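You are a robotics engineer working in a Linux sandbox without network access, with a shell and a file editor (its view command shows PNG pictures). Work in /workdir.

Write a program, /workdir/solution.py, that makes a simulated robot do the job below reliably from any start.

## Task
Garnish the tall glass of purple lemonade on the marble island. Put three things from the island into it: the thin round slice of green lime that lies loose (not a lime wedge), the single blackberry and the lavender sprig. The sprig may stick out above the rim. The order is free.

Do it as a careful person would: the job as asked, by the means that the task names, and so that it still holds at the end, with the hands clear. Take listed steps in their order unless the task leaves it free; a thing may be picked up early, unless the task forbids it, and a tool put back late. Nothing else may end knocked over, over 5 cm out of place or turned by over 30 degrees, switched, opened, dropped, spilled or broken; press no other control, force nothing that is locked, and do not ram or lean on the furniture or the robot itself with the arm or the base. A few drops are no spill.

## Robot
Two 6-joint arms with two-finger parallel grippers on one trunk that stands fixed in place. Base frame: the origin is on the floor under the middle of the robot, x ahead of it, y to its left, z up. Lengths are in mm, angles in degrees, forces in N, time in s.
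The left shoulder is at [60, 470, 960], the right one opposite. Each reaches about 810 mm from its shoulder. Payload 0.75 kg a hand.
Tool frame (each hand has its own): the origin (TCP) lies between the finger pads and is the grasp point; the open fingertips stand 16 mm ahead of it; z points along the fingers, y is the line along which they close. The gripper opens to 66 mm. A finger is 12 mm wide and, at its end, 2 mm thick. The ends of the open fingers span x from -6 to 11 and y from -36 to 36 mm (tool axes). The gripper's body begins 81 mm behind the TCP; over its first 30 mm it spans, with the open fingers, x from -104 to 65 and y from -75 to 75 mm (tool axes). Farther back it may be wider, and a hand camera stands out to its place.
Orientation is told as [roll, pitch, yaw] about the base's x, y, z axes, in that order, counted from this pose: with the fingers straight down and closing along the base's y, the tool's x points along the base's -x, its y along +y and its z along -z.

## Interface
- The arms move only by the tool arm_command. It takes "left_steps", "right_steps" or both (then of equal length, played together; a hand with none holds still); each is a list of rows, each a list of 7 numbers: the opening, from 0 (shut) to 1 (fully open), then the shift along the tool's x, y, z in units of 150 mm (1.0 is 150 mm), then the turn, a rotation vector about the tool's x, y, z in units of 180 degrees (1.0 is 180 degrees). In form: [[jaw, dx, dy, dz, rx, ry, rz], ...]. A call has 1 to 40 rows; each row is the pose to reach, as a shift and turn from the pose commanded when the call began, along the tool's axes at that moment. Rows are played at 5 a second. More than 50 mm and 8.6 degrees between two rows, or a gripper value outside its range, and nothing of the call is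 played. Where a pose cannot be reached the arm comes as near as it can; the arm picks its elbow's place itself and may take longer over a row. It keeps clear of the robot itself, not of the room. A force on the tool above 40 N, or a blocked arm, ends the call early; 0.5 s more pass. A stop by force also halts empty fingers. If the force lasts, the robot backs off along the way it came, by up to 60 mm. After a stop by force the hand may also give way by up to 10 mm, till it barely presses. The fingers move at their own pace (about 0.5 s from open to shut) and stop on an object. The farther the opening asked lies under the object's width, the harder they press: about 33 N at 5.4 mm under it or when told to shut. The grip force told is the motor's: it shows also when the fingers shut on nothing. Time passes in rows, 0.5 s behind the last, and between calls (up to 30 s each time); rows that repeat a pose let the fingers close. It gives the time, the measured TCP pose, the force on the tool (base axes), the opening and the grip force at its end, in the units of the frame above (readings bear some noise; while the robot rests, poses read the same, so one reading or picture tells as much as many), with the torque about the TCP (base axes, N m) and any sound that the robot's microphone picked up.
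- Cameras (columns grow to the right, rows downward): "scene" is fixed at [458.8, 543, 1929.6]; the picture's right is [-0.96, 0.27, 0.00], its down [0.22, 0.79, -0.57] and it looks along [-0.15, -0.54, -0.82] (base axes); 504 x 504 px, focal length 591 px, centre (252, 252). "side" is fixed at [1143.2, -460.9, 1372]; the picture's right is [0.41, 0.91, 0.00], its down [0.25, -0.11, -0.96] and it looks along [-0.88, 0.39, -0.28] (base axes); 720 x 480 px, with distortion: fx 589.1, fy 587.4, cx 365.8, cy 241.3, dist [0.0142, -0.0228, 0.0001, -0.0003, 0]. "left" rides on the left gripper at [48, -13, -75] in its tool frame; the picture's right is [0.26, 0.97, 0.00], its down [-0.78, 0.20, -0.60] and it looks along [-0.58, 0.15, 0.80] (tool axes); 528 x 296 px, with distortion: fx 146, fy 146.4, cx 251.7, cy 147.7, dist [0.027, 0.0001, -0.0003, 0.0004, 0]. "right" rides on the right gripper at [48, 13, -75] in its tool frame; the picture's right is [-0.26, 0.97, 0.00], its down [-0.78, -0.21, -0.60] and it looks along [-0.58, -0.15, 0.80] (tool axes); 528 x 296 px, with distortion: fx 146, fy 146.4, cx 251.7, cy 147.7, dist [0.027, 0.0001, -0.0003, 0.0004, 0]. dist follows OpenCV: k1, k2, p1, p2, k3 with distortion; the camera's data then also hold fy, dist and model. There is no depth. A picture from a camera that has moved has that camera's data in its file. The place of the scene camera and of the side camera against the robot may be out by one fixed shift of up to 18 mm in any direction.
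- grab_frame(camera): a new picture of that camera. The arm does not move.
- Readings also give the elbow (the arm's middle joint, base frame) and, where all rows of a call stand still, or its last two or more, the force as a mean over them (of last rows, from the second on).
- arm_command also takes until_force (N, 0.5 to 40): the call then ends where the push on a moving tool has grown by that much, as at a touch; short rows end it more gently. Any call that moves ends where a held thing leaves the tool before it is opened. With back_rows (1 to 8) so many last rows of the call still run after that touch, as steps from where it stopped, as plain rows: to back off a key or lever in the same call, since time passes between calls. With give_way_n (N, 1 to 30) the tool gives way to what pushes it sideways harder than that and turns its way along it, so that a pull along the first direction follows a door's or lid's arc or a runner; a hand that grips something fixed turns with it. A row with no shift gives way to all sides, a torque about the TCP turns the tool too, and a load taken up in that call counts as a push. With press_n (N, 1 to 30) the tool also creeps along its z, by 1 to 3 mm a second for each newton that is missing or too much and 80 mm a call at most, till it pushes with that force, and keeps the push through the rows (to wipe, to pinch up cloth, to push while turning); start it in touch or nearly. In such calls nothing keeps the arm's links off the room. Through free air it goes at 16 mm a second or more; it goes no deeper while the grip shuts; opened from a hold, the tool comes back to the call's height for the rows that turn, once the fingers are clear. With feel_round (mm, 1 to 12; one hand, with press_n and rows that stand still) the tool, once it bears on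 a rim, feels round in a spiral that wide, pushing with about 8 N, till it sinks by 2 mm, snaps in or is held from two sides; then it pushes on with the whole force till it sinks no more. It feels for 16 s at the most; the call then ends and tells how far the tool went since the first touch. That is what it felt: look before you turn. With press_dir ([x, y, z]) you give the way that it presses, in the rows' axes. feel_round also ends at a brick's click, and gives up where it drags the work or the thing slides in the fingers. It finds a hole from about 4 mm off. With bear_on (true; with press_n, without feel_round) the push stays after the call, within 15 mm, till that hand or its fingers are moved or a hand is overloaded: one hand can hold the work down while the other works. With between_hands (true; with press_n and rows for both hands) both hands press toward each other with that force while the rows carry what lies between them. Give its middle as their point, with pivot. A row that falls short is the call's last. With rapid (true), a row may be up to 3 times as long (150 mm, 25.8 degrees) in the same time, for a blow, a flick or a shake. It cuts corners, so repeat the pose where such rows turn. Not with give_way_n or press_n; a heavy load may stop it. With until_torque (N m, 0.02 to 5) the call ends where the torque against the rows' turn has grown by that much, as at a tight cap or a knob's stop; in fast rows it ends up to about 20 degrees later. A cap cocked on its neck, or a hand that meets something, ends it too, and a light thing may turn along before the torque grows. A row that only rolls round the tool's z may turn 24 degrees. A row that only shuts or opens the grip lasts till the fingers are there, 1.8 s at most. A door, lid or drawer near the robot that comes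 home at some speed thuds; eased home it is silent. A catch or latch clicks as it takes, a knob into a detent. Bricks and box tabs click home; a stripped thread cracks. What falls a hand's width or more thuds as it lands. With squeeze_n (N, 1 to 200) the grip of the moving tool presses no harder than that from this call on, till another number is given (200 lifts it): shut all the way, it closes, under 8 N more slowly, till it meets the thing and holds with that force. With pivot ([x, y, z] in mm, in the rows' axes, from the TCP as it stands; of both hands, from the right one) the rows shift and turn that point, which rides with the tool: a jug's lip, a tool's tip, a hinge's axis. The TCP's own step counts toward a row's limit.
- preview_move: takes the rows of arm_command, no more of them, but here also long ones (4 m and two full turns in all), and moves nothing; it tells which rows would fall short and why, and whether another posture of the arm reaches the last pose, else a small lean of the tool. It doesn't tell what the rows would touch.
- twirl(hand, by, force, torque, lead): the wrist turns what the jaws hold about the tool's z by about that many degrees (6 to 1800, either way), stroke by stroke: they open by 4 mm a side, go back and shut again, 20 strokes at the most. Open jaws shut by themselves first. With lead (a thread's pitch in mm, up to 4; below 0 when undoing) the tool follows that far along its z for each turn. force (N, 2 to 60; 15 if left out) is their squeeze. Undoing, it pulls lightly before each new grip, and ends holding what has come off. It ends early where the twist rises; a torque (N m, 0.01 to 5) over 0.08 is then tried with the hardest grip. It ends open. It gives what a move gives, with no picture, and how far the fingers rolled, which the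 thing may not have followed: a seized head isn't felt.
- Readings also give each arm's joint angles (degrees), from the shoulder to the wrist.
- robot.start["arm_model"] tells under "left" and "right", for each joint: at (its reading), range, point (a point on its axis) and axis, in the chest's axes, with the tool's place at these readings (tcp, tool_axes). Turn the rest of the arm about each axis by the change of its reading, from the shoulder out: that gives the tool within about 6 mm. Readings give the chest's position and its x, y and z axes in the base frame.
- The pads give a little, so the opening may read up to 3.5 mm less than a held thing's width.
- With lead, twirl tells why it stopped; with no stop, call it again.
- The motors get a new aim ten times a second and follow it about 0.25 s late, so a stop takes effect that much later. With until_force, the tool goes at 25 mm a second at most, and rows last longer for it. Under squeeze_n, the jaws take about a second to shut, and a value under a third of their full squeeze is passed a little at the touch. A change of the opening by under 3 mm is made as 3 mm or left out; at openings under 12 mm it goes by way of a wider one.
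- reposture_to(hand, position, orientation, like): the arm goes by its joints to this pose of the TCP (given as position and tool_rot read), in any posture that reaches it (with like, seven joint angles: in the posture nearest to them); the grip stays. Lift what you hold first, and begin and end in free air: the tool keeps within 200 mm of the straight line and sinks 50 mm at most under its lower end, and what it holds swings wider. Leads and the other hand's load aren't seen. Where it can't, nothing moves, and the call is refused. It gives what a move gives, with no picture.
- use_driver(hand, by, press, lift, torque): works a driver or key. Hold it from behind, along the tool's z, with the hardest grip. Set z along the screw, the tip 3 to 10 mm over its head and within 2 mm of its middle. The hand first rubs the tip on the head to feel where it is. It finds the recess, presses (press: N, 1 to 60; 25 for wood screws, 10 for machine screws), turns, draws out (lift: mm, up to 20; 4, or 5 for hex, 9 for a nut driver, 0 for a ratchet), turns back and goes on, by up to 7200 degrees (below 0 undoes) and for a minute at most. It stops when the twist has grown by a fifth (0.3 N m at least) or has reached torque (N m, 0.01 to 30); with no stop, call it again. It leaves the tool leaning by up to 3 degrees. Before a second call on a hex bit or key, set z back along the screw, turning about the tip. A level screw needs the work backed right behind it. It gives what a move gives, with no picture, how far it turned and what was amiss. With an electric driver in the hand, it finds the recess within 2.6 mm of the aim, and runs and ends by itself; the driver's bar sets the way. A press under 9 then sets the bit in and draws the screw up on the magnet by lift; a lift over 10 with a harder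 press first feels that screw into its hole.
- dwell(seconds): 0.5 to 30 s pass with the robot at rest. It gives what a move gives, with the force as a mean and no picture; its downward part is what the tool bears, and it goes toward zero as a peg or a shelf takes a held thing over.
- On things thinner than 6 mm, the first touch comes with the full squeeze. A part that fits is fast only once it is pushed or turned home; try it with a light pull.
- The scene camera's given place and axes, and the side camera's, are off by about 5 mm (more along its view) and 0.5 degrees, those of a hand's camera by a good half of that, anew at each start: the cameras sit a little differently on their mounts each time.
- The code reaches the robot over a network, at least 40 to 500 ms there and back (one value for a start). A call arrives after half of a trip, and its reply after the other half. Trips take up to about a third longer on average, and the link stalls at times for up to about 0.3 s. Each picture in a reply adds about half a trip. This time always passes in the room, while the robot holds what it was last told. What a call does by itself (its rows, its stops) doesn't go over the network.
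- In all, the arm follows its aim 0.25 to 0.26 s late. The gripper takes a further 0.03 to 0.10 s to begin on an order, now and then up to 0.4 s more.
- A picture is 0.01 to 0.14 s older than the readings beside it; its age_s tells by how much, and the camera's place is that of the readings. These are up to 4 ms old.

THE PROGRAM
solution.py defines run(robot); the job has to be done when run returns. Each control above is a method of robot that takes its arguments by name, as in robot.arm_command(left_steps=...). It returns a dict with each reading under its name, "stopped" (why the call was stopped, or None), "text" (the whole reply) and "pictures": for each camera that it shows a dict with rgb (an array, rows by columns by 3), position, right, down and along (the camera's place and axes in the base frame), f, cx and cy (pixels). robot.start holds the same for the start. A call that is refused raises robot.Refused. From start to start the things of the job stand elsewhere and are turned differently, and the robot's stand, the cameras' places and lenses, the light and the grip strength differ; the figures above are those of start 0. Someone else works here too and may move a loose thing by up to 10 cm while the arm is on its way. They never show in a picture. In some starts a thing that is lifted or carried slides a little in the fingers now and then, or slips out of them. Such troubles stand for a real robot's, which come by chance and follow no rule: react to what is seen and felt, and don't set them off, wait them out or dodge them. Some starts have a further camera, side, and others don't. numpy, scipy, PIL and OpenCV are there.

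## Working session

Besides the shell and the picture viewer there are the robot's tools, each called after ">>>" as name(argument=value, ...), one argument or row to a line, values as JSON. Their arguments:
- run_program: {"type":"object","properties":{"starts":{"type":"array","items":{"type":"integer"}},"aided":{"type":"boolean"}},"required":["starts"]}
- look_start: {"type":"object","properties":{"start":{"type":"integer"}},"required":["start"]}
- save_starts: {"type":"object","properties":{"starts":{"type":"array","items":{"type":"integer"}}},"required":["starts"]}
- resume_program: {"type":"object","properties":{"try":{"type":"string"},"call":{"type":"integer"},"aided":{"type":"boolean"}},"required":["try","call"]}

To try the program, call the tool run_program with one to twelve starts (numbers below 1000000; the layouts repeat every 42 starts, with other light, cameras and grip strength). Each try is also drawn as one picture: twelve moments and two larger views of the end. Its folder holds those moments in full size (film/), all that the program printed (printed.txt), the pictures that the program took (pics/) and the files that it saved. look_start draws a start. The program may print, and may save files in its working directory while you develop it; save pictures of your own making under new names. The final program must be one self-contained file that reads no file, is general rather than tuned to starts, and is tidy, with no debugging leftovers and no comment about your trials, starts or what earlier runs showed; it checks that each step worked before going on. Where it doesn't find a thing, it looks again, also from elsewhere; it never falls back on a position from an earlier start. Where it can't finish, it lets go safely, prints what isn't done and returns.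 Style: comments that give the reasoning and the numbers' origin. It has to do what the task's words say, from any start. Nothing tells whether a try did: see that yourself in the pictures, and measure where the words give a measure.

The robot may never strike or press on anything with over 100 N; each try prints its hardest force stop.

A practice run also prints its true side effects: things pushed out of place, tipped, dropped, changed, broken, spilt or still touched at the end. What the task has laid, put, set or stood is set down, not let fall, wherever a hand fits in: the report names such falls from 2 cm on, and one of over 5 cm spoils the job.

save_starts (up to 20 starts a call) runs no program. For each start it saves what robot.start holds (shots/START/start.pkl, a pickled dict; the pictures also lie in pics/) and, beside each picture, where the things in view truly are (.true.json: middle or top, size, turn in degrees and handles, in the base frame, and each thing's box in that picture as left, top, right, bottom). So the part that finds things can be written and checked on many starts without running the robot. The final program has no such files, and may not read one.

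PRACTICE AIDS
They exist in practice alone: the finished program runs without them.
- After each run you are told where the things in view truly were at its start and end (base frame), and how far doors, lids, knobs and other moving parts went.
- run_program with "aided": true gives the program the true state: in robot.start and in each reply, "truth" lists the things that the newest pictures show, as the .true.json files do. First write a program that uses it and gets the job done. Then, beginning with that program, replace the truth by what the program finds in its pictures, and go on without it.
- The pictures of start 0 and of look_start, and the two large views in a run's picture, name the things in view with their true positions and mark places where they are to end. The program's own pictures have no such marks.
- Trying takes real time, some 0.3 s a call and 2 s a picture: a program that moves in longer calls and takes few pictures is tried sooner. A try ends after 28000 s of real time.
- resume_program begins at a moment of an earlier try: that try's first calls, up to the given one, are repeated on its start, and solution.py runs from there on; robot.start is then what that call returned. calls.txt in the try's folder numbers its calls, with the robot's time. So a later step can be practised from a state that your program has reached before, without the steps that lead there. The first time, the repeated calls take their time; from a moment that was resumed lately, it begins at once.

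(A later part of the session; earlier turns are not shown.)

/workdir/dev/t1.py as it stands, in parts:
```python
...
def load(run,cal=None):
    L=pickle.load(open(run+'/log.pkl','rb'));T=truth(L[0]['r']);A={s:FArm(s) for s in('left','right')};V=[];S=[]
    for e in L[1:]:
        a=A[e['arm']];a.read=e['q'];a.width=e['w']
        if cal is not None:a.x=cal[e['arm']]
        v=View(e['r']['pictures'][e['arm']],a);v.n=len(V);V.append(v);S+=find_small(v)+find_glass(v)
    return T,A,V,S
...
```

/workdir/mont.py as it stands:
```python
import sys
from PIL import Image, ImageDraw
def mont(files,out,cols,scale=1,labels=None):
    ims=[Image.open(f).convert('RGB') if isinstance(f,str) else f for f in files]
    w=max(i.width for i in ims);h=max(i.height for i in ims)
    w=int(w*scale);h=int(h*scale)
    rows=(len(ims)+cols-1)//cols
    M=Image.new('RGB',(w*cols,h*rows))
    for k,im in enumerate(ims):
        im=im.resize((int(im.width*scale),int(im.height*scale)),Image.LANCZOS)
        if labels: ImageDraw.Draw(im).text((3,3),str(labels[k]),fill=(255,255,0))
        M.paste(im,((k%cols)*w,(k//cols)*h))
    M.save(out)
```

View /workdir/runs/010_start23/film.png

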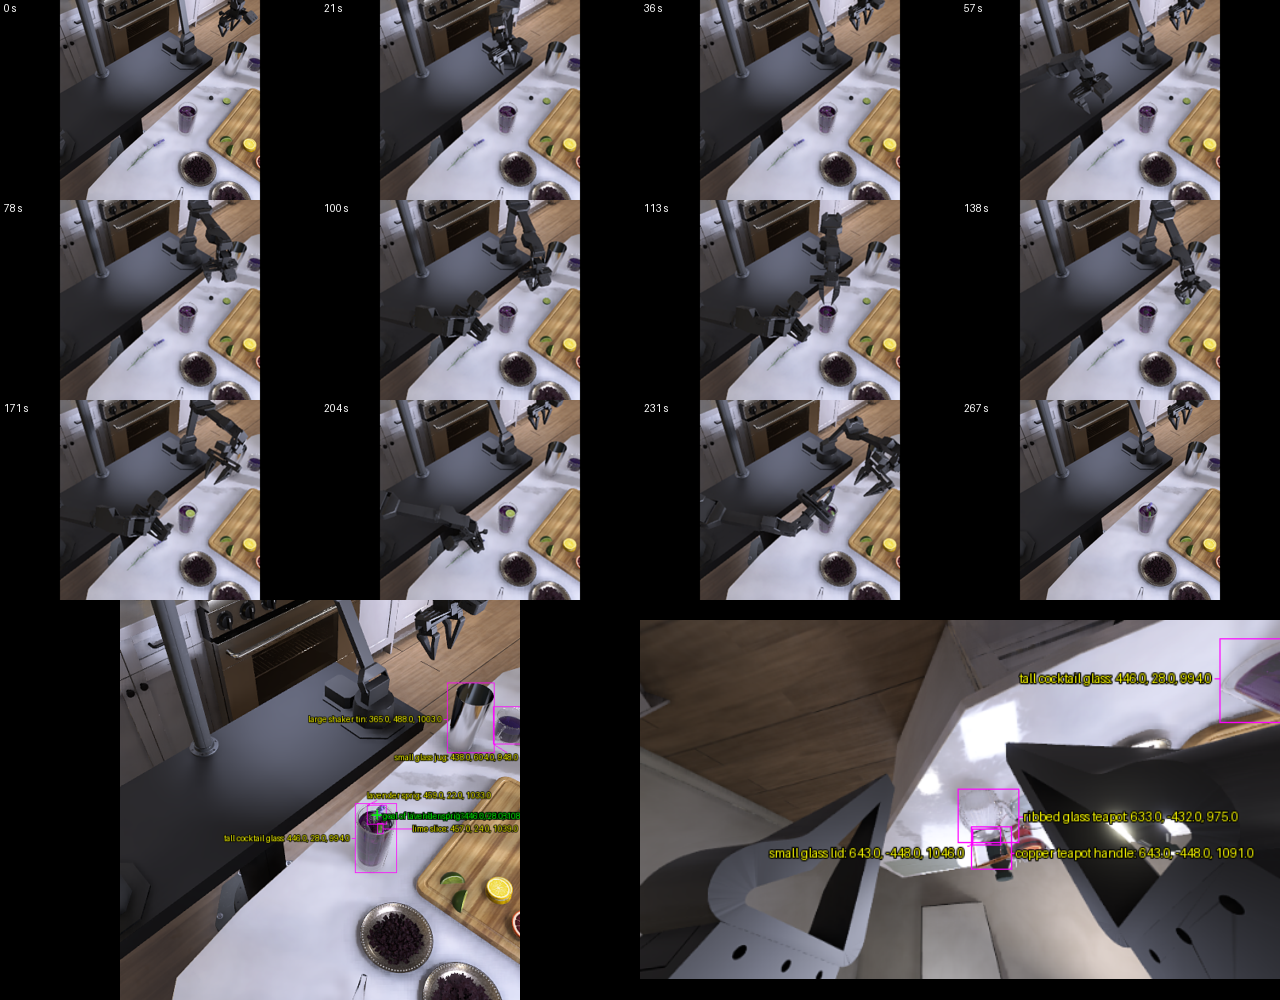

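```bash
cd /workdir; cat dev/e4.py dev/e5.py dev/lib1.py; grep -n "def grip" -A8 dev/lib0.py; for r in 005_start23 005_start17 006_start23; do echo "## $r"; cat runs/$r/printed.txt | cut -c1-200 | head -40; done; sed -n '55,70p' runs/010_start23/calls.txt | cut -c1-220
```

```text
def run(robot):
    L=CArm(robot,'left',[ 0.55,0.48,-0.38,-1.87,0.29,-0.53]);Rr=CArm(robot,'right',[-1.78,-0.04,-0.16,3.68,2.37,0.05])
    T=truth(robot.start);keep('start',robot.start)
    g=np.array(T['tall cocktail glass']['centre'])
    L.go([320,380,1200],aim(-20,10));L.go([350,280,1150],aim(-35,15))
    for nm,w in(('blackberry',21),('lime slice',40)):
        X=np.array(T[nm]['centre']);az=np.degrees(np.arctan2(X[1]-470,X[0]-60));R=aim(az,20)
        tip=np.array([X[0],X[1],920 if w<30 else 918]);p=tip-R@[3,0,14]
        L.to(p+[0,0,60],R,jaw=1,fix=1);L.look('h')
        L.to(p+[0,0,15],R,fix=2,step=10);L.look('h')
        r=L.go(L.cp+[0,0,-25],step=3,until_force=4);L.show(r,'touch');L.look('touch')
        r=L.go(L.cp+[0,0,2],step=3);L.show(r,'up')
        r=L.go(L.cp,jaw=0,hold=8,squeeze_n=4);L.show(r,'shut');L.look('shut')
        r=L.go(L.cp+[0,0,40],step=8);L.show(r,'lift');L.look('lift')
        L.to([X[0]-30,X[1],1130],R)
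        az=np.degrees(np.arctan2(g[1]-470,g[0]-60));R=aim(az,35)
        p=np.array([g[0],g[1],1073-10])-R@[3,0,14]
        L.to(p+[0,0,45],R,fix=2);L.look('over');L.look('over','side');L.look('over','scene')
        L.to(p,R,step=6,fix=1);L.look('in');L.look('in','side');L.look('in','scene')
        r=L.go(L.cp,jaw=(L.w+7)/66,hold=3);L.show(r,'open');L.look('open');L.wait(.5);L.wait(1)
        L.to(p+[0,0,45],R,step=10);L.wait(2);L.look('after');L.look('after','side');L.look('after','scene')
        L.to([350,200,1150],aim(-40,25))
    Rr.go([330,-380,1170],aim(25,15))
    X=np.array(T['lavender sprig']['centre']);a=np.radians(T['lavender sprig']['yaw']);u=np.array([np.cos(a),np.sin(a),0]);F=np.c_[u,np.cross([0,0,1],u),[0,0,1]]
    H=X+F@[62,5,-3];d=F@[48,-20,0];az=np.degrees(np.arctan2(d[1],d[0]))
    R=aim(az,12);print('clear',clearance('right',H+[0,0,8],R,obstacles(T)),ik('right',H,R))
    R=aim(az-180,0);print('clear',clearance('right',H+[0,0,8],R,obstacles(T)),ik('right',H,R))
    p=np.array([H[0],H[1],918])-R@[3,0,16]
    Rr.to([330,-220,1120],aim(-30,0));Rr.to([380,-160,1050],R)
    Rr.to(p+[0,0,50],R,jaw=.6,fix=1);Rr.look('h')
    Rr.to(p+[0,0,15],R,fix=2,step=10);Rr.look('h')
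    r=Rr.go(Rr.cp+[0,0,-25],step=3,until_force=4);Rr.show(r,'touch');Rr.look('touch')
    r=Rr.go(Rr.cp+[0,0,2],step=3)
    r=Rr.go(Rr.cp,jaw=0,hold=8,squeeze_n=4);Rr.show(r,'shut');Rr.look('shut');Rr.look('shut','side')
    r=Rr.go(Rr.cp+[0,0,40],step=8);Rr.show(r,'lift');Rr.look('lift');Rr.look('lift','side')
    Rr.to([350,-200,1120],R);Rr.look('lift');Rr.look('lift','side');Rr.look('lift','scene')
    dump()
def run(robot):
    L=Arm(robot,'left')
    L.go([320,380,1200],aim(-20,10));L.go([380,200,1150],aim(-40,35))
    def jm(dq,n=1,hold=1,prof=None):
        q0=ik('left',L.cp,L.cR);rows=[]
        ts=list(np.arange(1,n+1)/n if prof is None else prof)+[1]*hold
        for t in ts:
            p,R,_,_=fk('left',q0+np.array(dq)*t)
            rows.append([1.,*map(float,L.cR.T@(p-L.cp)/150),*map(float,Rot.from_matrix(L.cR.T@R).as_rotvec(degrees=True)/180)])
        r=robot.arm_command(left_steps=rows);L.take(r);L.cp,L.cR=p,R
        qm=ik('left',L.p,L.R);return qm-q0-dq
    for j in (1,2,0,4,3):
        e=np.eye(6)[j];o=[]
        for sg in(-1,1,-1) if j<3 else (-1,1):
            o.append([round(float(jm(e*sg*.4)[j]),2) for k in range(7 if j in(1,2) else 4)])
        dbg('slow',j,o)
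    for j in(1,2):
        e=np.eye(6)[j]
        for n in(2,4,10):
            dbg('fast',j,n,[np.round(jm(e*sg*6,n),2).tolist() for sg in(-1,1)])
        t=np.arange(1,7)/6;pr=1-(1-t)**2.5
        dbg('ease',j,[np.round(jm(e*sg*6,prof=pr),2).tolist() for sg in(-1,1)])
    jm(-np.eye(6)[1]*3,4)
    for k in range(4):
        r=robot.dwell(seconds=2);L.take(r);dbg('dwell',np.round(ik('left',L.p,L.R)-ik('left',L.cp,L.cR),2))
    for k in range(3): dbg('still',np.round(jm(np.zeros(6),3),2))
    q=ik('left',L.cp,L.cR)
    r=robot.reposture_to(hand='left',position=[380,220,1180],orientation=[0,-35,-40]);L.take(r);L.cp=np.array([380,220,1180.]);L.cR=rot_of([0,-35,-40])
    dbg('repost',r['t'],np.round(ik('left',L.p,L.R)-ik('left',L.cp,L.cR),2),r['text'][:100])
    for j in(1,2,0,3):
        e=np.eye(6)[j];dbg('after',j,[np.round(jm(e*sg*5,8),2).tolist() for sg in(-1,1)])
class CArm(Arm):
    def __init__(s,robot,name,dq):
        super().__init__(robot,name);s.dq=np.array(dq,float)
    def true(s):
        q=np.delete(s.q,2);p0,Ra,_,_=fk(s.name,q);p,R,_,_=fk(s.name,q+s.dq);return s.p+p-p0,R@Ra.T@s.R
    def read_of(s,p,R):
        q0=np.delete(s.q,2)
        qs=[q for q in (ik(s.name,p,R),ik(s.name,p,R,True))]
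        q=min(qs,key=lambda q:np.abs(q-q0).sum())
        return fk(s.name,q-s.dq)[:2]
    def to(s,p,R,fix=0,**kw):
        p=np.array(p,float);a,Ra=s.read_of(p,R)
        r=s.go(a,Ra,**kw)
        for k in range(fix):
            e=p-s.true()[0]
            if np.linalg.norm(e)<1.2: break
            r=s.go(s.cp+e,hold=2)
        s.show(r)
        return r
    def show(s,r,tag=''):
        T=truth(r);p,R=s.true()
        dbg('   true',tag,np.round(p,1),'|',[(k[:4],t['centre'],t['yaw'],t['tilt'],np.round(R.T@(t['centre']-p)).tolist()) for k,t in T.items() if k in('lime slice','blackberry','lavender sprig')],T['tall cocktail glass']['centre'],[t['centre'] for t in r['truth'] if t['name']=='ice cube'])
    def wait(s,t):
        r=s.robot.dwell(seconds=t);s.take(r);s.show(r,'dwell')
## 005_start23
c 5
g 10
s 16
g 12
## 005_start17
c 5
g 10
s 16
g 12
## 006_start23
clear -0.9373902107362255 [ 42.41747309  23.47689363  84.36017982   6.95770744  62.00901545
 -33.6851464 ]
clear 1.0 [ 44.88495607  30.33383906  72.1591361    0.          77.50702484
 151.50482102]
55 105.9 s arm_command
56 106.9 s arm_command
57 107.8 s arm_command
58 109.4 s arm_command
59 111.3 s arm_command
60 113.1 s arm_command
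61 113.1 s grab_frame
62 116.7 s arm_command
63 118.1 s arm_command
64 118.1 s grab_frame
65 123.2 s arm_command
66 123.2 s grab_frame
67 129.2 s arm_command
68 130.6 s arm_command
69 132.8 s arm_command
70 132.9 s grab_frame
```

```bash
cd /workdir; for r in 005_start23 005_start17 006_start23; do echo "## $r"; ls runs/$r; grep -n -i "shut\|open\|lift\|dwell" runs/$r/dbg.txt | cut -c1-230 | head -14; grep -n -B1 "true shut" runs/$r/dbg.txt | cut -c1-200; done; sed -n '36,56p' runs/010_start23/calls.txt | cut -c1-220; cat runs/005_start23/solution.py | tail -32 | cut -c1-220
```

```text
## 005_start23
calls.txt
dbg.txt
film
film.png
log.pkl
pics
printed.txt
solution.py
## 005_start17
calls.txt
dbg.txt
film
film.png
log.pkl
pics
printed.txt
solution.py
## 006_start23
calls.txt
dbg.txt
film
film.png
log.pkl
pics
printed.txt
solution.py
22:   true shut [412.8 258.1 933.7] | [('lime', [480.0, 301.0, 919.0], -6.0, 0, [-29.0, 71.0, 26.0]), ('blac', [415.0, 255.0, 927.0], -146.0, 0, [-1.0, -2.0, 7.0]), ('lave', [423.0, -181.0, 927.0], 96.0, 160, [-220.0, -371.0, 82.0
24:   true lift [411.9 259.6 963.8] | [('lime', [480.0, 301.0, 919.0], -6.0, 0, [-22.0, 70.0, 55.0]), ('blac', [414.0, 256.0, 957.0], -146.0, 1, [-1.0, -2.0, 8.0]), ('lave', [423.0, -181.0, 927.0], 96.0, 160, [-212.0, -374.0, 105.
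34:   true open [ 442.3   32.7 1071.2] | [('lime', [480.0, 301.0, 919.0], -6.0, 0, [231.0, 206.0, 31.0]), ('blac', [460.0, 35.0, 940.0], 36.0, 93, [63.0, 15.0, 115.0]), ('lave', [423.0, -181.0, 927.0], 96.0, 160, [-45.0, -156.0, 2
35:   true dwell [ 442.3   32.8 1071.2] | [('lime', [480.0, 301.0, 919.0], -6.0, 0, [231.0, 206.0, 31.0]), ('blac', [459.0, 38.0, 938.0], 50.0, 106, [67.0, 16.0, 116.0]), ('lave', [423.0, -181.0, 927.0], 96.0, 160, [-45.0, -156.0,
36:   true dwell [ 442.2   32.9 1071.3] | [('lime', [480.0, 301.0, 919.0], -6.0, 0, [231.0, 206.0, 32.0]), ('blac', [459.0, 38.0, 938.0], 50.0, 106, [67.0, 16.0, 116.0]), ('lave', [423.0, -181.0, 927.0], 96.0, 160, [-45.0, -156.0,
39:   true dwell [ 441.4   33.7 1120.6] | [('lime', [480.0, 301.0, 919.0], -6.0, 0, [259.0, 205.0, 67.0]), ('blac', [459.0, 38.0, 938.0], 50.0, 106, [96.0, 16.0, 155.0]), ('lave', [423.0, -181.0, 927.0], 96.0, 160, [-13.0, -156.0,
61:   true shut [474.9 302.4 933.4] | [('lime', [480.0, 299.0, 919.0], -6.0, 0, [-1.0, -1.0, 16.0]), ('lave', [423.0, -181.0, 927.0], 96.0, 160, [-122.0, -468.0, 49.0])] [445.0, 27.0, 994.0] [[437.0, 36.0, 1039.0]]
63:   true lift [475.  302.7 960.6] | [('lime', [479.0, 300.0, 946.0], -5.0, 1, [-0.0, -1.0, 15.0]), ('lave', [423.0, -181.0, 927.0], 96.0, 160, [-113.0, -469.0, 72.0])] [445.0, 27.0, 994.0] [[437.0, 36.0, 1039.0], [465.0, 25.0, 1
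74:   true open [ 442.    32.5 1077. ] | [('lime', [453.0, 26.0, 1051.0], -31.0, 6, [5.0, 4.0, 28.0]), ('lave', [423.0, -181.0, 927.0], 96.0, 160, [-38.0, -156.0, 207.0])] [443.0, 30.0, 995.0] [[430.0, 15.0, 1038.0]]
75:   true dwell [ 441.9   32.6 1077. ] | [('lime', [453.0, 26.0, 1051.0], -31.0, 6, [5.0, 4.0, 28.0]), ('lave', [423.0, -181.0, 927.0], 96.0, 160, [-38.0, -156.0, 207.0])] [443.0, 30.0, 995.0] [[430.0, 15.0, 1038.0]]
76:   true dwell [ 441.8   32.7 1077.1] | [('lime', [453.0, 26.0, 1051.0], -31.0, 6, [4.0, 4.0, 29.0]), ('lave', [423.0, -181.0, 927.0], 96.0, 160, [-38.0, -156.0, 207.0])] [443.0, 30.0, 995.0] [[430.0, 15.0, 1038.0]]
79:   true dwell [ 442.1   32.5 1121.2] | [('lime', [458.0, 29.0, 1048.0], -45.0, 7, [31.0, 9.0, 68.0]), ('lave', [423.0, -181.0, 927.0], 96.0, 160, [-12.0, -156.0, 243.0])] [445.0, 28.0, 994.0] [[428.0, 18.0, 1041.0]]
106:   true shut [ 410.  -123.8  953.8] | [('lime', [458.0, 24.0, 1050.0], -54.0, 5, [154.0, 4.0, -99.0]), ('lave', [423.0, -181.0, 927.0], 96.0, 160, [-51.0, 29.0, 28.0])] [445.0, 28.0, 994.0] [[425.0, 26.0, 1043.0], [440.0, 46.0
108:   true lift [ 410.  -123.8  986.9] | [('lime', [458.0, 24.0, 1050.0], -54.0, 5, [154.0, 5.0, -67.0]), ('lave', [423.0, -181.0, 927.0], 96.0, 160, [-50.0, 29.0, 61.0])] [445.0, 28.0, 994.0] [[425.0, 26.0, 1043.0], [440.0, 46.0
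21-left go [414.8 257.3 937.2] got [411.7 258.1 935.3] err [-3.1  0.8 -1.9] rot [0.4 0.9 0.1] F [ 2.7 -1.1 -0.7] w 18.9 2.3 stop None pics [] t 17.8 5.0
22:   true shut [412.8 258.1 933.7] | [('lime', [480.0, 301.0, 919.0], -6.0, 0, [-29.0, 71.0, 26.0]), ('blac', [415.0, 255.0, 927.0], -146.0, 0, [-1.0, -2.0, 7.0]), ('lave', [423.0, -181.0, 927.0], 96
--
60-left go [476.5 301.6 936.5] got [474.  302.3 935.3] err [-2.5  0.7 -1.2] rot [0.5 0.9 0.1] F [-2.5  1.8  0.2] w 37.7 3.6 stop None pics [] t 54.3 3.6
61:   true shut [474.9 302.4 933.4] | [('lime', [480.0, 299.0, 919.0], -6.0, 0, [-1.0, -1.0, 16.0]), ('lave', [423.0, -181.0, 927.0], 96.0, 160, [-122.0, -468.0, 49.0])] [445.0, 27.0, 994.0] [[437.0, 
--
105-right go [ 412.4 -116.3  947.3] got [ 413.5 -116.2  953.2] err [1.1 0.1 5.9] rot [-0.1  0.  -0.1] F [-10.7 -10.9  -2.3] w 0.0 0.1 stop None pics [] t 99.7 3.9
106:   true shut [ 410.  -123.8  953.8] | [('lime', [458.0, 24.0, 1050.0], -54.0, 5, [154.0, 4.0, -99.0]), ('lave', [423.0, -181.0, 927.0], 96.0, 160, [-51.0, 29.0, 28.0])] [445.0, 28.0, 994.0] [[425.
36 71.0 s arm_command
37 76.0 s arm_command
38 76.0 s grab_frame
39 77.8 s arm_command
40 79.2 s arm_command
41 81.2 s arm_command
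42 81.2 s grab_frame
43 83.0 s arm_command
44 83.0 s grab_frame
45 84.3 s arm_command
46 85.7 s arm_command
47 86.7 s arm_command
48 90.1 s arm_command
49 91.4 s arm_command
50 93.8 s arm_command
51 99.7 s arm_command
52 99.7 s grab_frame
53 104.1 s arm_command
54 104.1 s grab_frame
55 105.9 s arm_command
56 106.9 s arm_command
    return u[2]>0 and 30<uv[0]<500 and 15+m<uv[1]<(92 if (uv[0]<215 if s>0 else uv[0]>290) else 120)
def tour(A,rng,obs,tgs,N,az,tilt,dist,need,tag):
    n=0
    for k in range(6000):
        R=aim(rng.uniform(*az),rng.uniform(*tilt),rng.uniform(-50,50))
        tg=tgs[rng.integers(len(tgs))]
        p=tg-R[:,2]*rng.uniform(*dist)+rng.normal(0,20,3)
        q=ik(A.name,p,R)
        if q is None or q[4]<20 or not all(seen(A.name,p,R,X) for X in need) or path_clear(A.name,A.cp,A.cR,p,R,obs)<32: continue
        A.go(p,R,hold=2);A.look(tag);n+=1
        if n>=N: break
    print(tag,n)
def run(robot):
    L=Arm(robot,'left');Rr=Arm(robot,'right')
    T=truth(robot.start);obs=obstacles(T);keep('start',robot.start)
    g=np.array(T['tall cocktail glass']['centre']);b=np.array(T['blackberry']['centre']);l=np.array(T['lime slice']['centre']);s=np.array(T['lavender sprig']['centre'])
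    rim=g+[0,0,79]
    rng=np.random.default_rng(1)
    L.go([320,380,1200],aim(-20,10));L.look('c')
    L.go([350,280,1150],aim(-35,15));L.look('c')
    tour(L,rng,obs,[b,l],5,(-85,0),(-5,45),(60,240),[b,l],'c')
    L.go([350,230,1200],aim(-40,30));L.look('c')
    tour(L,rng,obs,[rim],10,(-85,-10),(15,70),(40,200),[rim],'g')
    L.go([330,250,1200],aim(-35,20));L.go([310,400,1200],aim(-10,10))
    Rr.go([330,-380,1170],aim(25,15));Rr.look('s')
    tour(Rr,rng,obs,[s],16,(0,85),(-5,50),(60,240),[s],'s')
    Rr.go([330,-250,1200],aim(40,25));Rr.look('s')
    tour(Rr,rng,obs,[rim],12,(10,85),(15,70),(40,250),[rim],'g')
    Rr.go([330,-250,1200],aim(40,25))
    for j in (.75,.5,.25,.1,0,1):
        Rr.go(Rr.cp,jaw=j,hold=3);Rr.look('jaw')
    dump()
```

```bash
cd /workdir; cat > solution.py <<'EOF'
def run(robot):
    r=robot.dwell(seconds=.5)
    print(r['left_grip_width'],r['left_grasp_force'],[t for t in r['truth'] if t['name']=='blackberry'])
EOF
```

```text
(no output)
```

>>> resume_program(
  try="010_start23",
  call=50,
  aided=true,
)

```text
start 23: the program ran to its end; ended at 95 s after 1 calls; force stops 0; side effects: blackberry broken; blackberry is still touched; picture: runs/011_start23/film.png
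truly, at the start (base frame, mm): lime slice middle [480.0, 301.0, 919.0], turned -6.0 degrees; tall cocktail glass middle [446.0, 28.0, 994.0], turned 90.0 degrees; blackberry middle [416.0, 256.0, 927.0], turned -146.0 degrees; lavender sprig middle [423.0, -181.0, 927.0], turned 96.0 degrees; large shaker tin middle [365.0, 488.0, 1003.0], turned 90.0 degrees; small glass jug middle [438.0, 604.0, 948.0], turned 90.0 degrees; copper teapot handle middle [643.0, -448.0, 1091.0], turned to -0.0 degrees (shut -124.0, open 124.0); small shaker tin middle [596.0, 563.0, 977.0], turned 90.0 degrees; small glass lid middle [643.0, -448.0, 1046.0], turned 90.0 degrees; ribbed glass teapot middle [633.0, -432.0, 975.0], turned 123.0 degrees; sugar syrup cup middle [641.0, 406.0, 965.0], turned 90.0 degrees; black napkin middle [578.0, 676.0, 917.0], its own corners [[671.0, 610.0, 916.0], [672.0, 616.0, 917.0], [664.0, 614.0, 918.0], [664.0, 616.0, 919.0]], 26% lying open; wide glass lid middle [609.0, 666.0, 935.0], turned 90.0 degrees; long bar spoon middle [607.0, 723.0, 921.0], turned -175.0 degrees
truly, at the end (base frame, mm): lime slice middle [480.0, 301.0, 919.0], turned -6.0 degrees; tall cocktail glass middle [446.0, 28.0, 994.0], turned 90.0 degrees; blackberry middle [408.0, 257.0, 986.0], turned -146.0 degrees; lavender sprig middle [423.0, -181.0, 927.0], turned 96.0 degrees; ice cube middle [427.0, 38.0, 1041.0], turned -120.0 degrees; ice cube middle [458.0, 34.0, 1038.0], turned 27.0 degrees; large shaker tin middle [365.0, 488.0, 1003.0], turned 90.0 degrees; ice cube middle [451.0, 8.0, 1040.0], turned 6.0 degrees; lime wedge middle [608.0, 109.0, 950.0], turned -130.0 degrees; sugar syrup cup middle [641.0, 406.0, 965.0], turned 90.0 degrees; bamboo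 chopping board middle [687.0, 263.0, 926.0], turned 96.0 degrees; lime wedge middle [650.0, 77.0, 950.0], turned -70.0 degrees; lemon slice middle [697.0, 155.0, 953.0], turned -170.0 degrees; lemon slice middle [695.0, 145.0, 960.0], turned -120.0 degrees; lemon slice middle [698.0, 149.0, 947.0], turned 140.0 degrees; lemon slice middle [699.0, 151.0, 940.0], turned 90.0 degrees
truly, parts that move: copper teapot handle turns from -124 (shut) to 124 (open) degrees: -0 at the start, -0 to -0 on the way, -0 at the end; island linen drawer slides from 0 (shut) to 400 (open) mm: 0 at the start, 0 to 0 on the way, 0 at the end
15.9 4.2 [{'name': 'blackberry', 'centre': [408.0, 257.0, 986.0], 'size': [21.0, 21.0, 24.0], 'yaw': -146.0, 'tilt': 0, 'foot_top_z': [974.0, 998.0]}]
```

```bash
cd /workdir; cat > solution.py <<'EOF'
def run(robot):
    def P(r): print(r['t'],r['left_grip_width'],r['left_grasp_force'],[t['centre'] for t in r['truth'] if t['name']=='blackberry'],r['stopped'])
    for k in range(3): P(robot.arm_command(left_steps=[[0,0,0,0,0,0,0]]*2,squeeze_n=2))
    P(robot.arm_command(left_steps=[[0,0,0,-k*8/150,0,0,0] for k in range(1,9)]))
    P(robot.dwell(seconds=3))
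EOF
```

```text
(no output)
```

>>> resume_program(
  try="010_start23",
  call=47,
  aided=true,
)

```text
start 23: the program ran to its end; ended at 97 s after 5 calls; force stops 0; side effects: blackberry is still touched; picture: runs/012_start23/film.png
truly, at the start (base frame, mm): lime slice middle [480.0, 301.0, 919.0], turned -6.0 degrees; tall cocktail glass middle [446.0, 28.0, 994.0], turned 90.0 degrees; blackberry middle [416.0, 256.0, 927.0], turned -146.0 degrees; lavender sprig middle [423.0, -181.0, 927.0], turned 96.0 degrees; large shaker tin middle [365.0, 488.0, 1003.0], turned 90.0 degrees; small glass jug middle [438.0, 604.0, 948.0], turned 90.0 degrees; copper teapot handle middle [643.0, -448.0, 1091.0], turned to -0.0 degrees (shut -124.0, open 124.0); small shaker tin middle [596.0, 563.0, 977.0], turned 90.0 degrees; small glass lid middle [643.0, -448.0, 1046.0], turned 90.0 degrees; ribbed glass teapot middle [633.0, -432.0, 975.0], turned 123.0 degrees; sugar syrup cup middle [641.0, 406.0, 965.0], turned 90.0 degrees; black napkin middle [578.0, 676.0, 917.0], its own corners [[671.0, 610.0, 916.0], [672.0, 616.0, 917.0], [664.0, 614.0, 918.0], [664.0, 616.0, 919.0]], 26% lying open; wide glass lid middle [609.0, 666.0, 935.0], turned 90.0 degrees; long bar spoon middle [607.0, 723.0, 921.0], turned -175.0 degrees
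truly, at the end (base frame, mm): lime slice middle [480.0, 301.0, 919.0], turned -6.0 degrees; tall cocktail glass middle [446.0, 28.0, 994.0], turned 90.0 degrees; blackberry middle [405.0, 259.0, 980.0], turned -146.0 degrees; lavender sprig middle [423.0, -181.0, 927.0], turned 96.0 degrees; ice cube middle [427.0, 38.0, 1041.0], turned -120.0 degrees; large shaker tin middle [365.0, 488.0, 1003.0], turned 90.0 degrees; ice cube middle [458.0, 34.0, 1038.0], turned 27.0 degrees; lime wedge middle [608.0, 109.0, 950.0], turned -130.0 degrees; ice cube middle [451.0, 8.0, 1040.0], turned 6.0 degrees; sugar syrup cup middle [641.0, 406.0, 965.0], turned 90.0 degrees; bamboo chopping board middle [687.0, 263.0, 926.0], turned 96.0 degrees; lime wedge middle [650.0, 77.0, 950.0], turned -70.0 degrees; lemon slice middle [697.0, 155.0, 953.0], turned -170.0 degrees; lemon slice middle [695.0, 145.0, 960.0], turned -120.0 degrees; lemon slice middle [698.0, 149.0, 947.0], turned 140.0 degrees; lemon slice middle [699.0, 151.0, 940.0], turned 90.0 degrees
truly, parts that move: copper teapot handle turns from -124 (shut) to 124 (open) degrees: -0 at the start, -0 to -0 on the way, -0 at the end; island linen drawer slides from 0 (shut) to 400 (open) mm: 0 at the start, 0 to 0 on the way, 0 at the end
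89.2 19.4 1.9 [[414.0, 254.0, 927.0]] None
90.2 19.4 1.3 [[414.0, 254.0, 927.0]] None
91.1 19.4 1.1 [[414.0, 253.0, 927.0]] None
93.2 19.4 1.9 [[405.0, 260.0, 979.0]] None
96.8 19.4 1.3 [[405.0, 259.0, 980.0]] None
```

```bash
cd /workdir; cat > solution.py <<'EOF'
def run(robot):
    def P(r): print(r['t'],r['left_grip_width'],r['left_grasp_force'],[t['centre'] for t in r['truth'] if t['name']=='blackberry'],r['stopped'])
    for k in range(3): P(robot.arm_command(left_steps=[[0,0,0,0,0,0,0]]*2,squeeze_n=1))
    P(robot.arm_command(left_steps=[[0,0,0,-k*20/150,0,0,0] for k in range(1,6)]))
    P(robot.arm_command(left_steps=[[0,0,k*20/150,0,0,0,0] for k in (1,2,3,2,1,0)]))
    P(robot.arm_command(left_steps=[[0,0,0,k*15/150,0,0,0] for k in range(1,6)]))
    for n in (1.5,2,2.5,3,3.5,4,4.5,5,6,7):
        r=robot.arm_command(left_steps=[[0,0,0,0,0,0,0]]*6,squeeze_n=n);print(n,end=' ');P(r)
EOF
```

```text
(no output)
```

>>> resume_program(
  try="010_start23",
  call=47,
  aided=true,
)

```text
start 23: the program ran to its end; ended at 114 s after 16 calls; force stops 0; side effects: blackberry is still touched; picture: runs/013_start23/film.png
truly, at the start (base frame, mm): lime slice middle [480.0, 301.0, 919.0], turned -6.0 degrees; tall cocktail glass middle [446.0, 28.0, 994.0], turned 90.0 degrees; blackberry middle [416.0, 256.0, 927.0], turned -146.0 degrees; lavender sprig middle [423.0, -181.0, 927.0], turned 96.0 degrees; large shaker tin middle [365.0, 488.0, 1003.0], turned 90.0 degrees; small glass jug middle [438.0, 604.0, 948.0], turned 90.0 degrees; copper teapot handle middle [643.0, -448.0, 1091.0], turned to -0.0 degrees (shut -124.0, open 124.0); small shaker tin middle [596.0, 563.0, 977.0], turned 90.0 degrees; small glass lid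 middle [643.0, -448.0, 1046.0], turned 90.0 degrees; ribbed glass teapot middle [633.0, -432.0, 975.0], turned 123.0 degrees; sugar syrup cup middle [641.0, 406.0, 965.0], turned 90.0 degrees; black napkin middle [578.0, 676.0, 917.0], its own corners [[671.0, 610.0, 916.0], [672.0, 616.0, 917.0], [664.0, 614.0, 918.0], [664.0, 616.0, 919.0]], 26% lying open; wide glass lid middle [609.0, 666.0, 935.0], turned 90.0 degrees; long bar spoon middle [607.0, 723.0, 921.0], turned -175.0 degrees
truly, at the end (base frame, mm): lime slice middle [480.0, 301.0, 919.0], turned -6.0 degrees; tall cocktail glass middle [446.0, 28.0, 994.0], turned 90.0 degrees; blackberry middle [412.0, 257.0, 957.0], turned -146.0 degrees; lavender sprig middle [423.0, -181.0, 927.0], turned 96.0 degrees; ice cube middle [427.0, 38.0, 1041.0], turned -120.0 degrees; ice cube middle [458.0, 34.0, 1038.0], turned 27.0 degrees; large shaker tin middle [365.0, 488.0, 1003.0], turned 90.0 degrees; lime wedge middle [608.0, 109.0, 950.0], turned -130.0 degrees; ice cube middle [451.0, 8.0, 1040.0], turned 6.0 degrees; sugar syrup cup middle [641.0, 406.0, 965.0], turned 90.0 degrees; bamboo chopping board middle [687.0, 263.0, 926.0], turned 96.0 degrees; lime wedge middle [650.0, 77.0, 950.0], turned -70.0 degrees; lemon slice middle [697.0, 155.0, 953.0], turned -170.0 degrees; lemon slice middle [695.0, 145.0, 960.0], turned -120.0 degrees; lemon slice middle [698.0, 149.0, 947.0], turned 140.0 degrees; lemon slice middle [699.0, 151.0, 940.0], turned 90.0 degrees
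truly, parts that move: copper teapot handle turns from -124 (shut) to 124 (open) degrees: -0 at the start, -0 to -0 on the way, -0 at the end
89.2 19.4 1.9 [[414.0, 254.0, 927.0]] None
90.2 19.4 1.3 [[414.0, 254.0, 927.0]] None
91.1 19.4 1.1 [[414.0, 253.0, 927.0]] None
92.6 19.4 1.9 [[402.0, 262.0, 1014.0]] None
94.4 19.4 0.8 [[403.0, 264.0, 1018.0]] None
95.9 19.4 0.8 [[413.0, 256.0, 962.0]] None
1.5 97.7 19.4 1.0 [[413.0, 256.0, 961.0]] None
2 99.5 19.4 1.7 [[412.0, 256.0, 960.0]] None
2.5 101.2 16.9 2.6 [[412.0, 256.0, 959.0]] None
3 103.0 16.9 2.6 [[412.0, 256.0, 959.0]] None
3.5 104.7 16.9 2.3 [[412.0, 256.0, 958.0]] None
4 106.5 16.9 2.2 [[412.0, 256.0, 958.0]] None
4.5 108.2 16.9 2.0 [[412.0, 256.0, 958.0]] None
5 110.0 16.9 2.4 [[411.0, 256.0, 957.0]] None
6 111.7 16.3 4.0 [[412.0, 257.0, 957.0]] None
7 113.5 16.3 4.4 [[412.0, 257.0, 957.0]] None
```

```bash
cd /workdir; awk '$2>136 && $2<146 || $2>197 && $2<207' runs/010_start23/calls.txt; cat > solution.py <<'EOF'
def run(robot):
    s='left' if robot.start['t']<170 else 'right'
    def P(r): print(r['t'],r[s+'_grip_width'],r[s+'_grasp_force'],r['stopped'])
    for k in range(2): P(robot.arm_command(**{s+'_steps':[[0,0,0,0,0,0,0]]*2},squeeze_n=8))
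    P(robot.dwell(seconds=2))
EOF
```

```text
74 137.4 s arm_command
75 138.3 s arm_command
76 141.4 s arm_command
77 142.7 s arm_command
78 145.1 s arm_command
105 198.2 s arm_command
106 199.2 s arm_command
107 202.6 s arm_command
108 204.0 s arm_command
109 206.3 s arm_command
```

>>> resume_program(
  try="010_start23",
  call=75,
)

```text
start 23: the program ran to its end; ended at 144 s after 3 calls; force stops 0; side effects: blackberry broken; lime end is still touched; picture: runs/014_start23/film.png
truly, at the start (base frame, mm): lime slice middle [480.0, 301.0, 919.0], turned -6.0 degrees; tall cocktail glass middle [446.0, 28.0, 994.0], turned 90.0 degrees; blackberry middle [416.0, 256.0, 927.0], turned -146.0 degrees; lavender sprig middle [423.0, -181.0, 927.0], turned 96.0 degrees; large shaker tin middle [365.0, 488.0, 1003.0], turned 90.0 degrees; small glass jug middle [438.0, 604.0, 948.0], turned 90.0 degrees; copper teapot handle middle [643.0, -448.0, 1091.0], turned to -0.0 degrees (shut -124.0, open 124.0); small shaker tin middle [596.0, 563.0, 977.0], turned 90.0 degrees; small glass lid middle [643.0, -448.0, 1046.0], turned 90.0 degrees; ribbed glass teapot middle [633.0, -432.0, 975.0], turned 123.0 degrees; sugar syrup cup middle [641.0, 406.0, 965.0], turned 90.0 degrees; black napkin middle [578.0, 676.0, 917.0], its own corners [[671.0, 610.0, 916.0], [672.0, 616.0, 917.0], [664.0, 614.0, 918.0], [664.0, 616.0, 919.0]], 26% lying open; wide glass lid middle [609.0, 666.0, 935.0], turned 90.0 degrees; long bar spoon middle [607.0, 723.0, 921.0], turned -175.0 degrees
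truly, at the end (base frame, mm): lime slice middle [480.0, 301.0, 919.0], turned -6.0 degrees; tall cocktail glass middle [446.0, 28.0, 994.0], turned 90.0 degrees; blackberry middle [435.0, 16.0, 941.0], turned 165.0 degrees; lavender sprig middle [423.0, -181.0, 927.0], turned 96.0 degrees; sugar syrup cup middle [641.0, 406.0, 965.0], turned 90.0 degrees; bamboo chopping board middle [687.0, 263.0, 926.0], turned 96.0 degrees; large shaker tin middle [365.0, 488.0, 1003.0], turned 90.0 degrees; lime wedge middle [608.0, 109.0, 950.0], turned -130.0 degrees; lemon slice middle [697.0, 155.0, 953.0], turned -170.0 degrees; lemon slice middle [699.0, 151.0, 940.0], turned 90.0 degrees; lemon slice middle [698.0, 149.0, 947.0], turned 140.0 degrees; lemon slice middle [695.0, 145.0, 960.0], turned -120.0 degrees; lemon middle [748.0, 240.0, 963.0], turned 107.0 degrees; lime wedge middle [650.0, 77.0, 950.0], turned -70.0 degrees; ice cube middle [428.0, 39.0, 1043.0], turned -122.0 degrees; ice cube middle [454.0, 34.0, 1041.0], turned 46.0 degrees
truly, parts that move: copper teapot handle turns from -124 (shut) to 124 (open) degrees: -0 at the start, -0 to -0 on the way, -0 at the end; island linen drawer slides from 0 (shut) to 400 (open) mm: 0 at the start, 0 to 0 on the way, 0 at the end
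140.7 36.5 7.0 None
141.6 36.5 7.0 None
144.2 36.5 6.8 None
```

>>> resume_program(
  try="010_start23",
  call=106,
)

```text
start 23: the program ran to its end; ended at 205 s after 3 calls; force stops 0; side effects: blackberry broken; lavender is still touched; picture: runs/015_start23/film.png
truly, at the start (base frame, mm): lime slice middle [480.0, 301.0, 919.0], turned -6.0 degrees; tall cocktail glass middle [446.0, 28.0, 994.0], turned 90.0 degrees; blackberry middle [416.0, 256.0, 927.0], turned -146.0 degrees; lavender sprig middle [423.0, -181.0, 927.0], turned 96.0 degrees; large shaker tin middle [365.0, 488.0, 1003.0], turned 90.0 degrees; small glass jug middle [438.0, 604.0, 948.0], turned 90.0 degrees; copper teapot handle middle [643.0, -448.0, 1091.0], turned to -0.0 degrees (shut -124.0, open 124.0); small shaker tin middle [596.0, 563.0, 977.0], turned 90.0 degrees; small glass lid middle [643.0, -448.0, 1046.0], turned 90.0 degrees; ribbed glass teapot middle [633.0, -432.0, 975.0], turned 123.0 degrees; sugar syrup cup middle [641.0, 406.0, 965.0], turned 90.0 degrees; black napkin middle [578.0, 676.0, 917.0], its own corners [[671.0, 610.0, 916.0], [672.0, 616.0, 917.0], [664.0, 614.0, 918.0], [664.0, 616.0, 919.0]], 26% lying open; wide glass lid middle [609.0, 666.0, 935.0], turned 90.0 degrees; long bar spoon middle [607.0, 723.0, 921.0], turned -175.0 degrees
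truly, at the end (base frame, mm): lime slice middle [437.0, 20.0, 1050.0], turned -50.0 degrees; tall cocktail glass middle [446.0, 28.0, 994.0], turned 90.0 degrees; lavender sprig middle [421.0, -182.0, 926.0], turned 94.0 degrees; hibiscus saucer middle [610.0, -75.0, 925.0], turned 90.0 degrees; large shaker tin middle [365.0, 488.0, 1003.0], turned 90.0 degrees; lime wedge middle [608.0, 109.0, 950.0], turned -130.0 degrees; lime wedge middle [650.0, 77.0, 950.0], turned -70.0 degrees; round glass teapot middle [682.0, -295.0, 961.0], turned 118.0 degrees; small glass jug middle [438.0, 604.0, 948.0], turned 90.0 degrees; cornflower saucer middle [776.0, -84.0, 925.0], turned 90.0 degrees; lemon slice middle [695.0, 145.0, 960.0], turned -120.0 degrees; lemon slice middle [698.0, 149.0, 947.0], turned 140.0 degrees; lemon slice middle [699.0, 151.0, 940.0], turned 90.0 degrees; lemon slice middle [697.0, 155.0, 953.0], turned -170.0 degrees; ribbed glass teapot middle [633.0, -432.0, 975.0], turned 123.0 degrees; small shaker tin middle [596.0, 563.0, 977.0], turned 90.0 degrees
truly, parts that move: copper teapot handle turns from -124 (shut) to 124 (open) degrees: -0 at the start, -0 to -0 on the way, -0 at the end; island linen drawer slides from 0 (shut) to 400 (open) mm: 0 at the start, 0 to 0 on the way, 0 at the end
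201.7 10.7 6.2 None
202.7 10.2 5.1 None
205.2 8.5 13.6 None
```

```bash
cd /workdir; cat > dev/show.py <<'EOF'
import sys,pickle;sys.path.insert(0,'/workdir')
from mont import mont
from PIL import Image
import glob
run=glob.glob('/workdir/runs/'+sys.argv[1]+'*')[0];L=pickle.load(open(run+'/log.pkl','rb'))
idx=[int(a) for a in sys.argv[4:]]
mont([Image.fromarray(L[i]['r']['pictures'][L[i]['arm']]['rgb']) for i in idx],'/workdir/m1.png',int(sys.argv[2]),float(sys.argv[3]),[f"{i} {L[i]['arm']}" for i in idx])
EOF
python3 dev/show.py 010_start23 3 1.2 21 29 30 36 38 39 41 42 43
```

```text
(no output)
```

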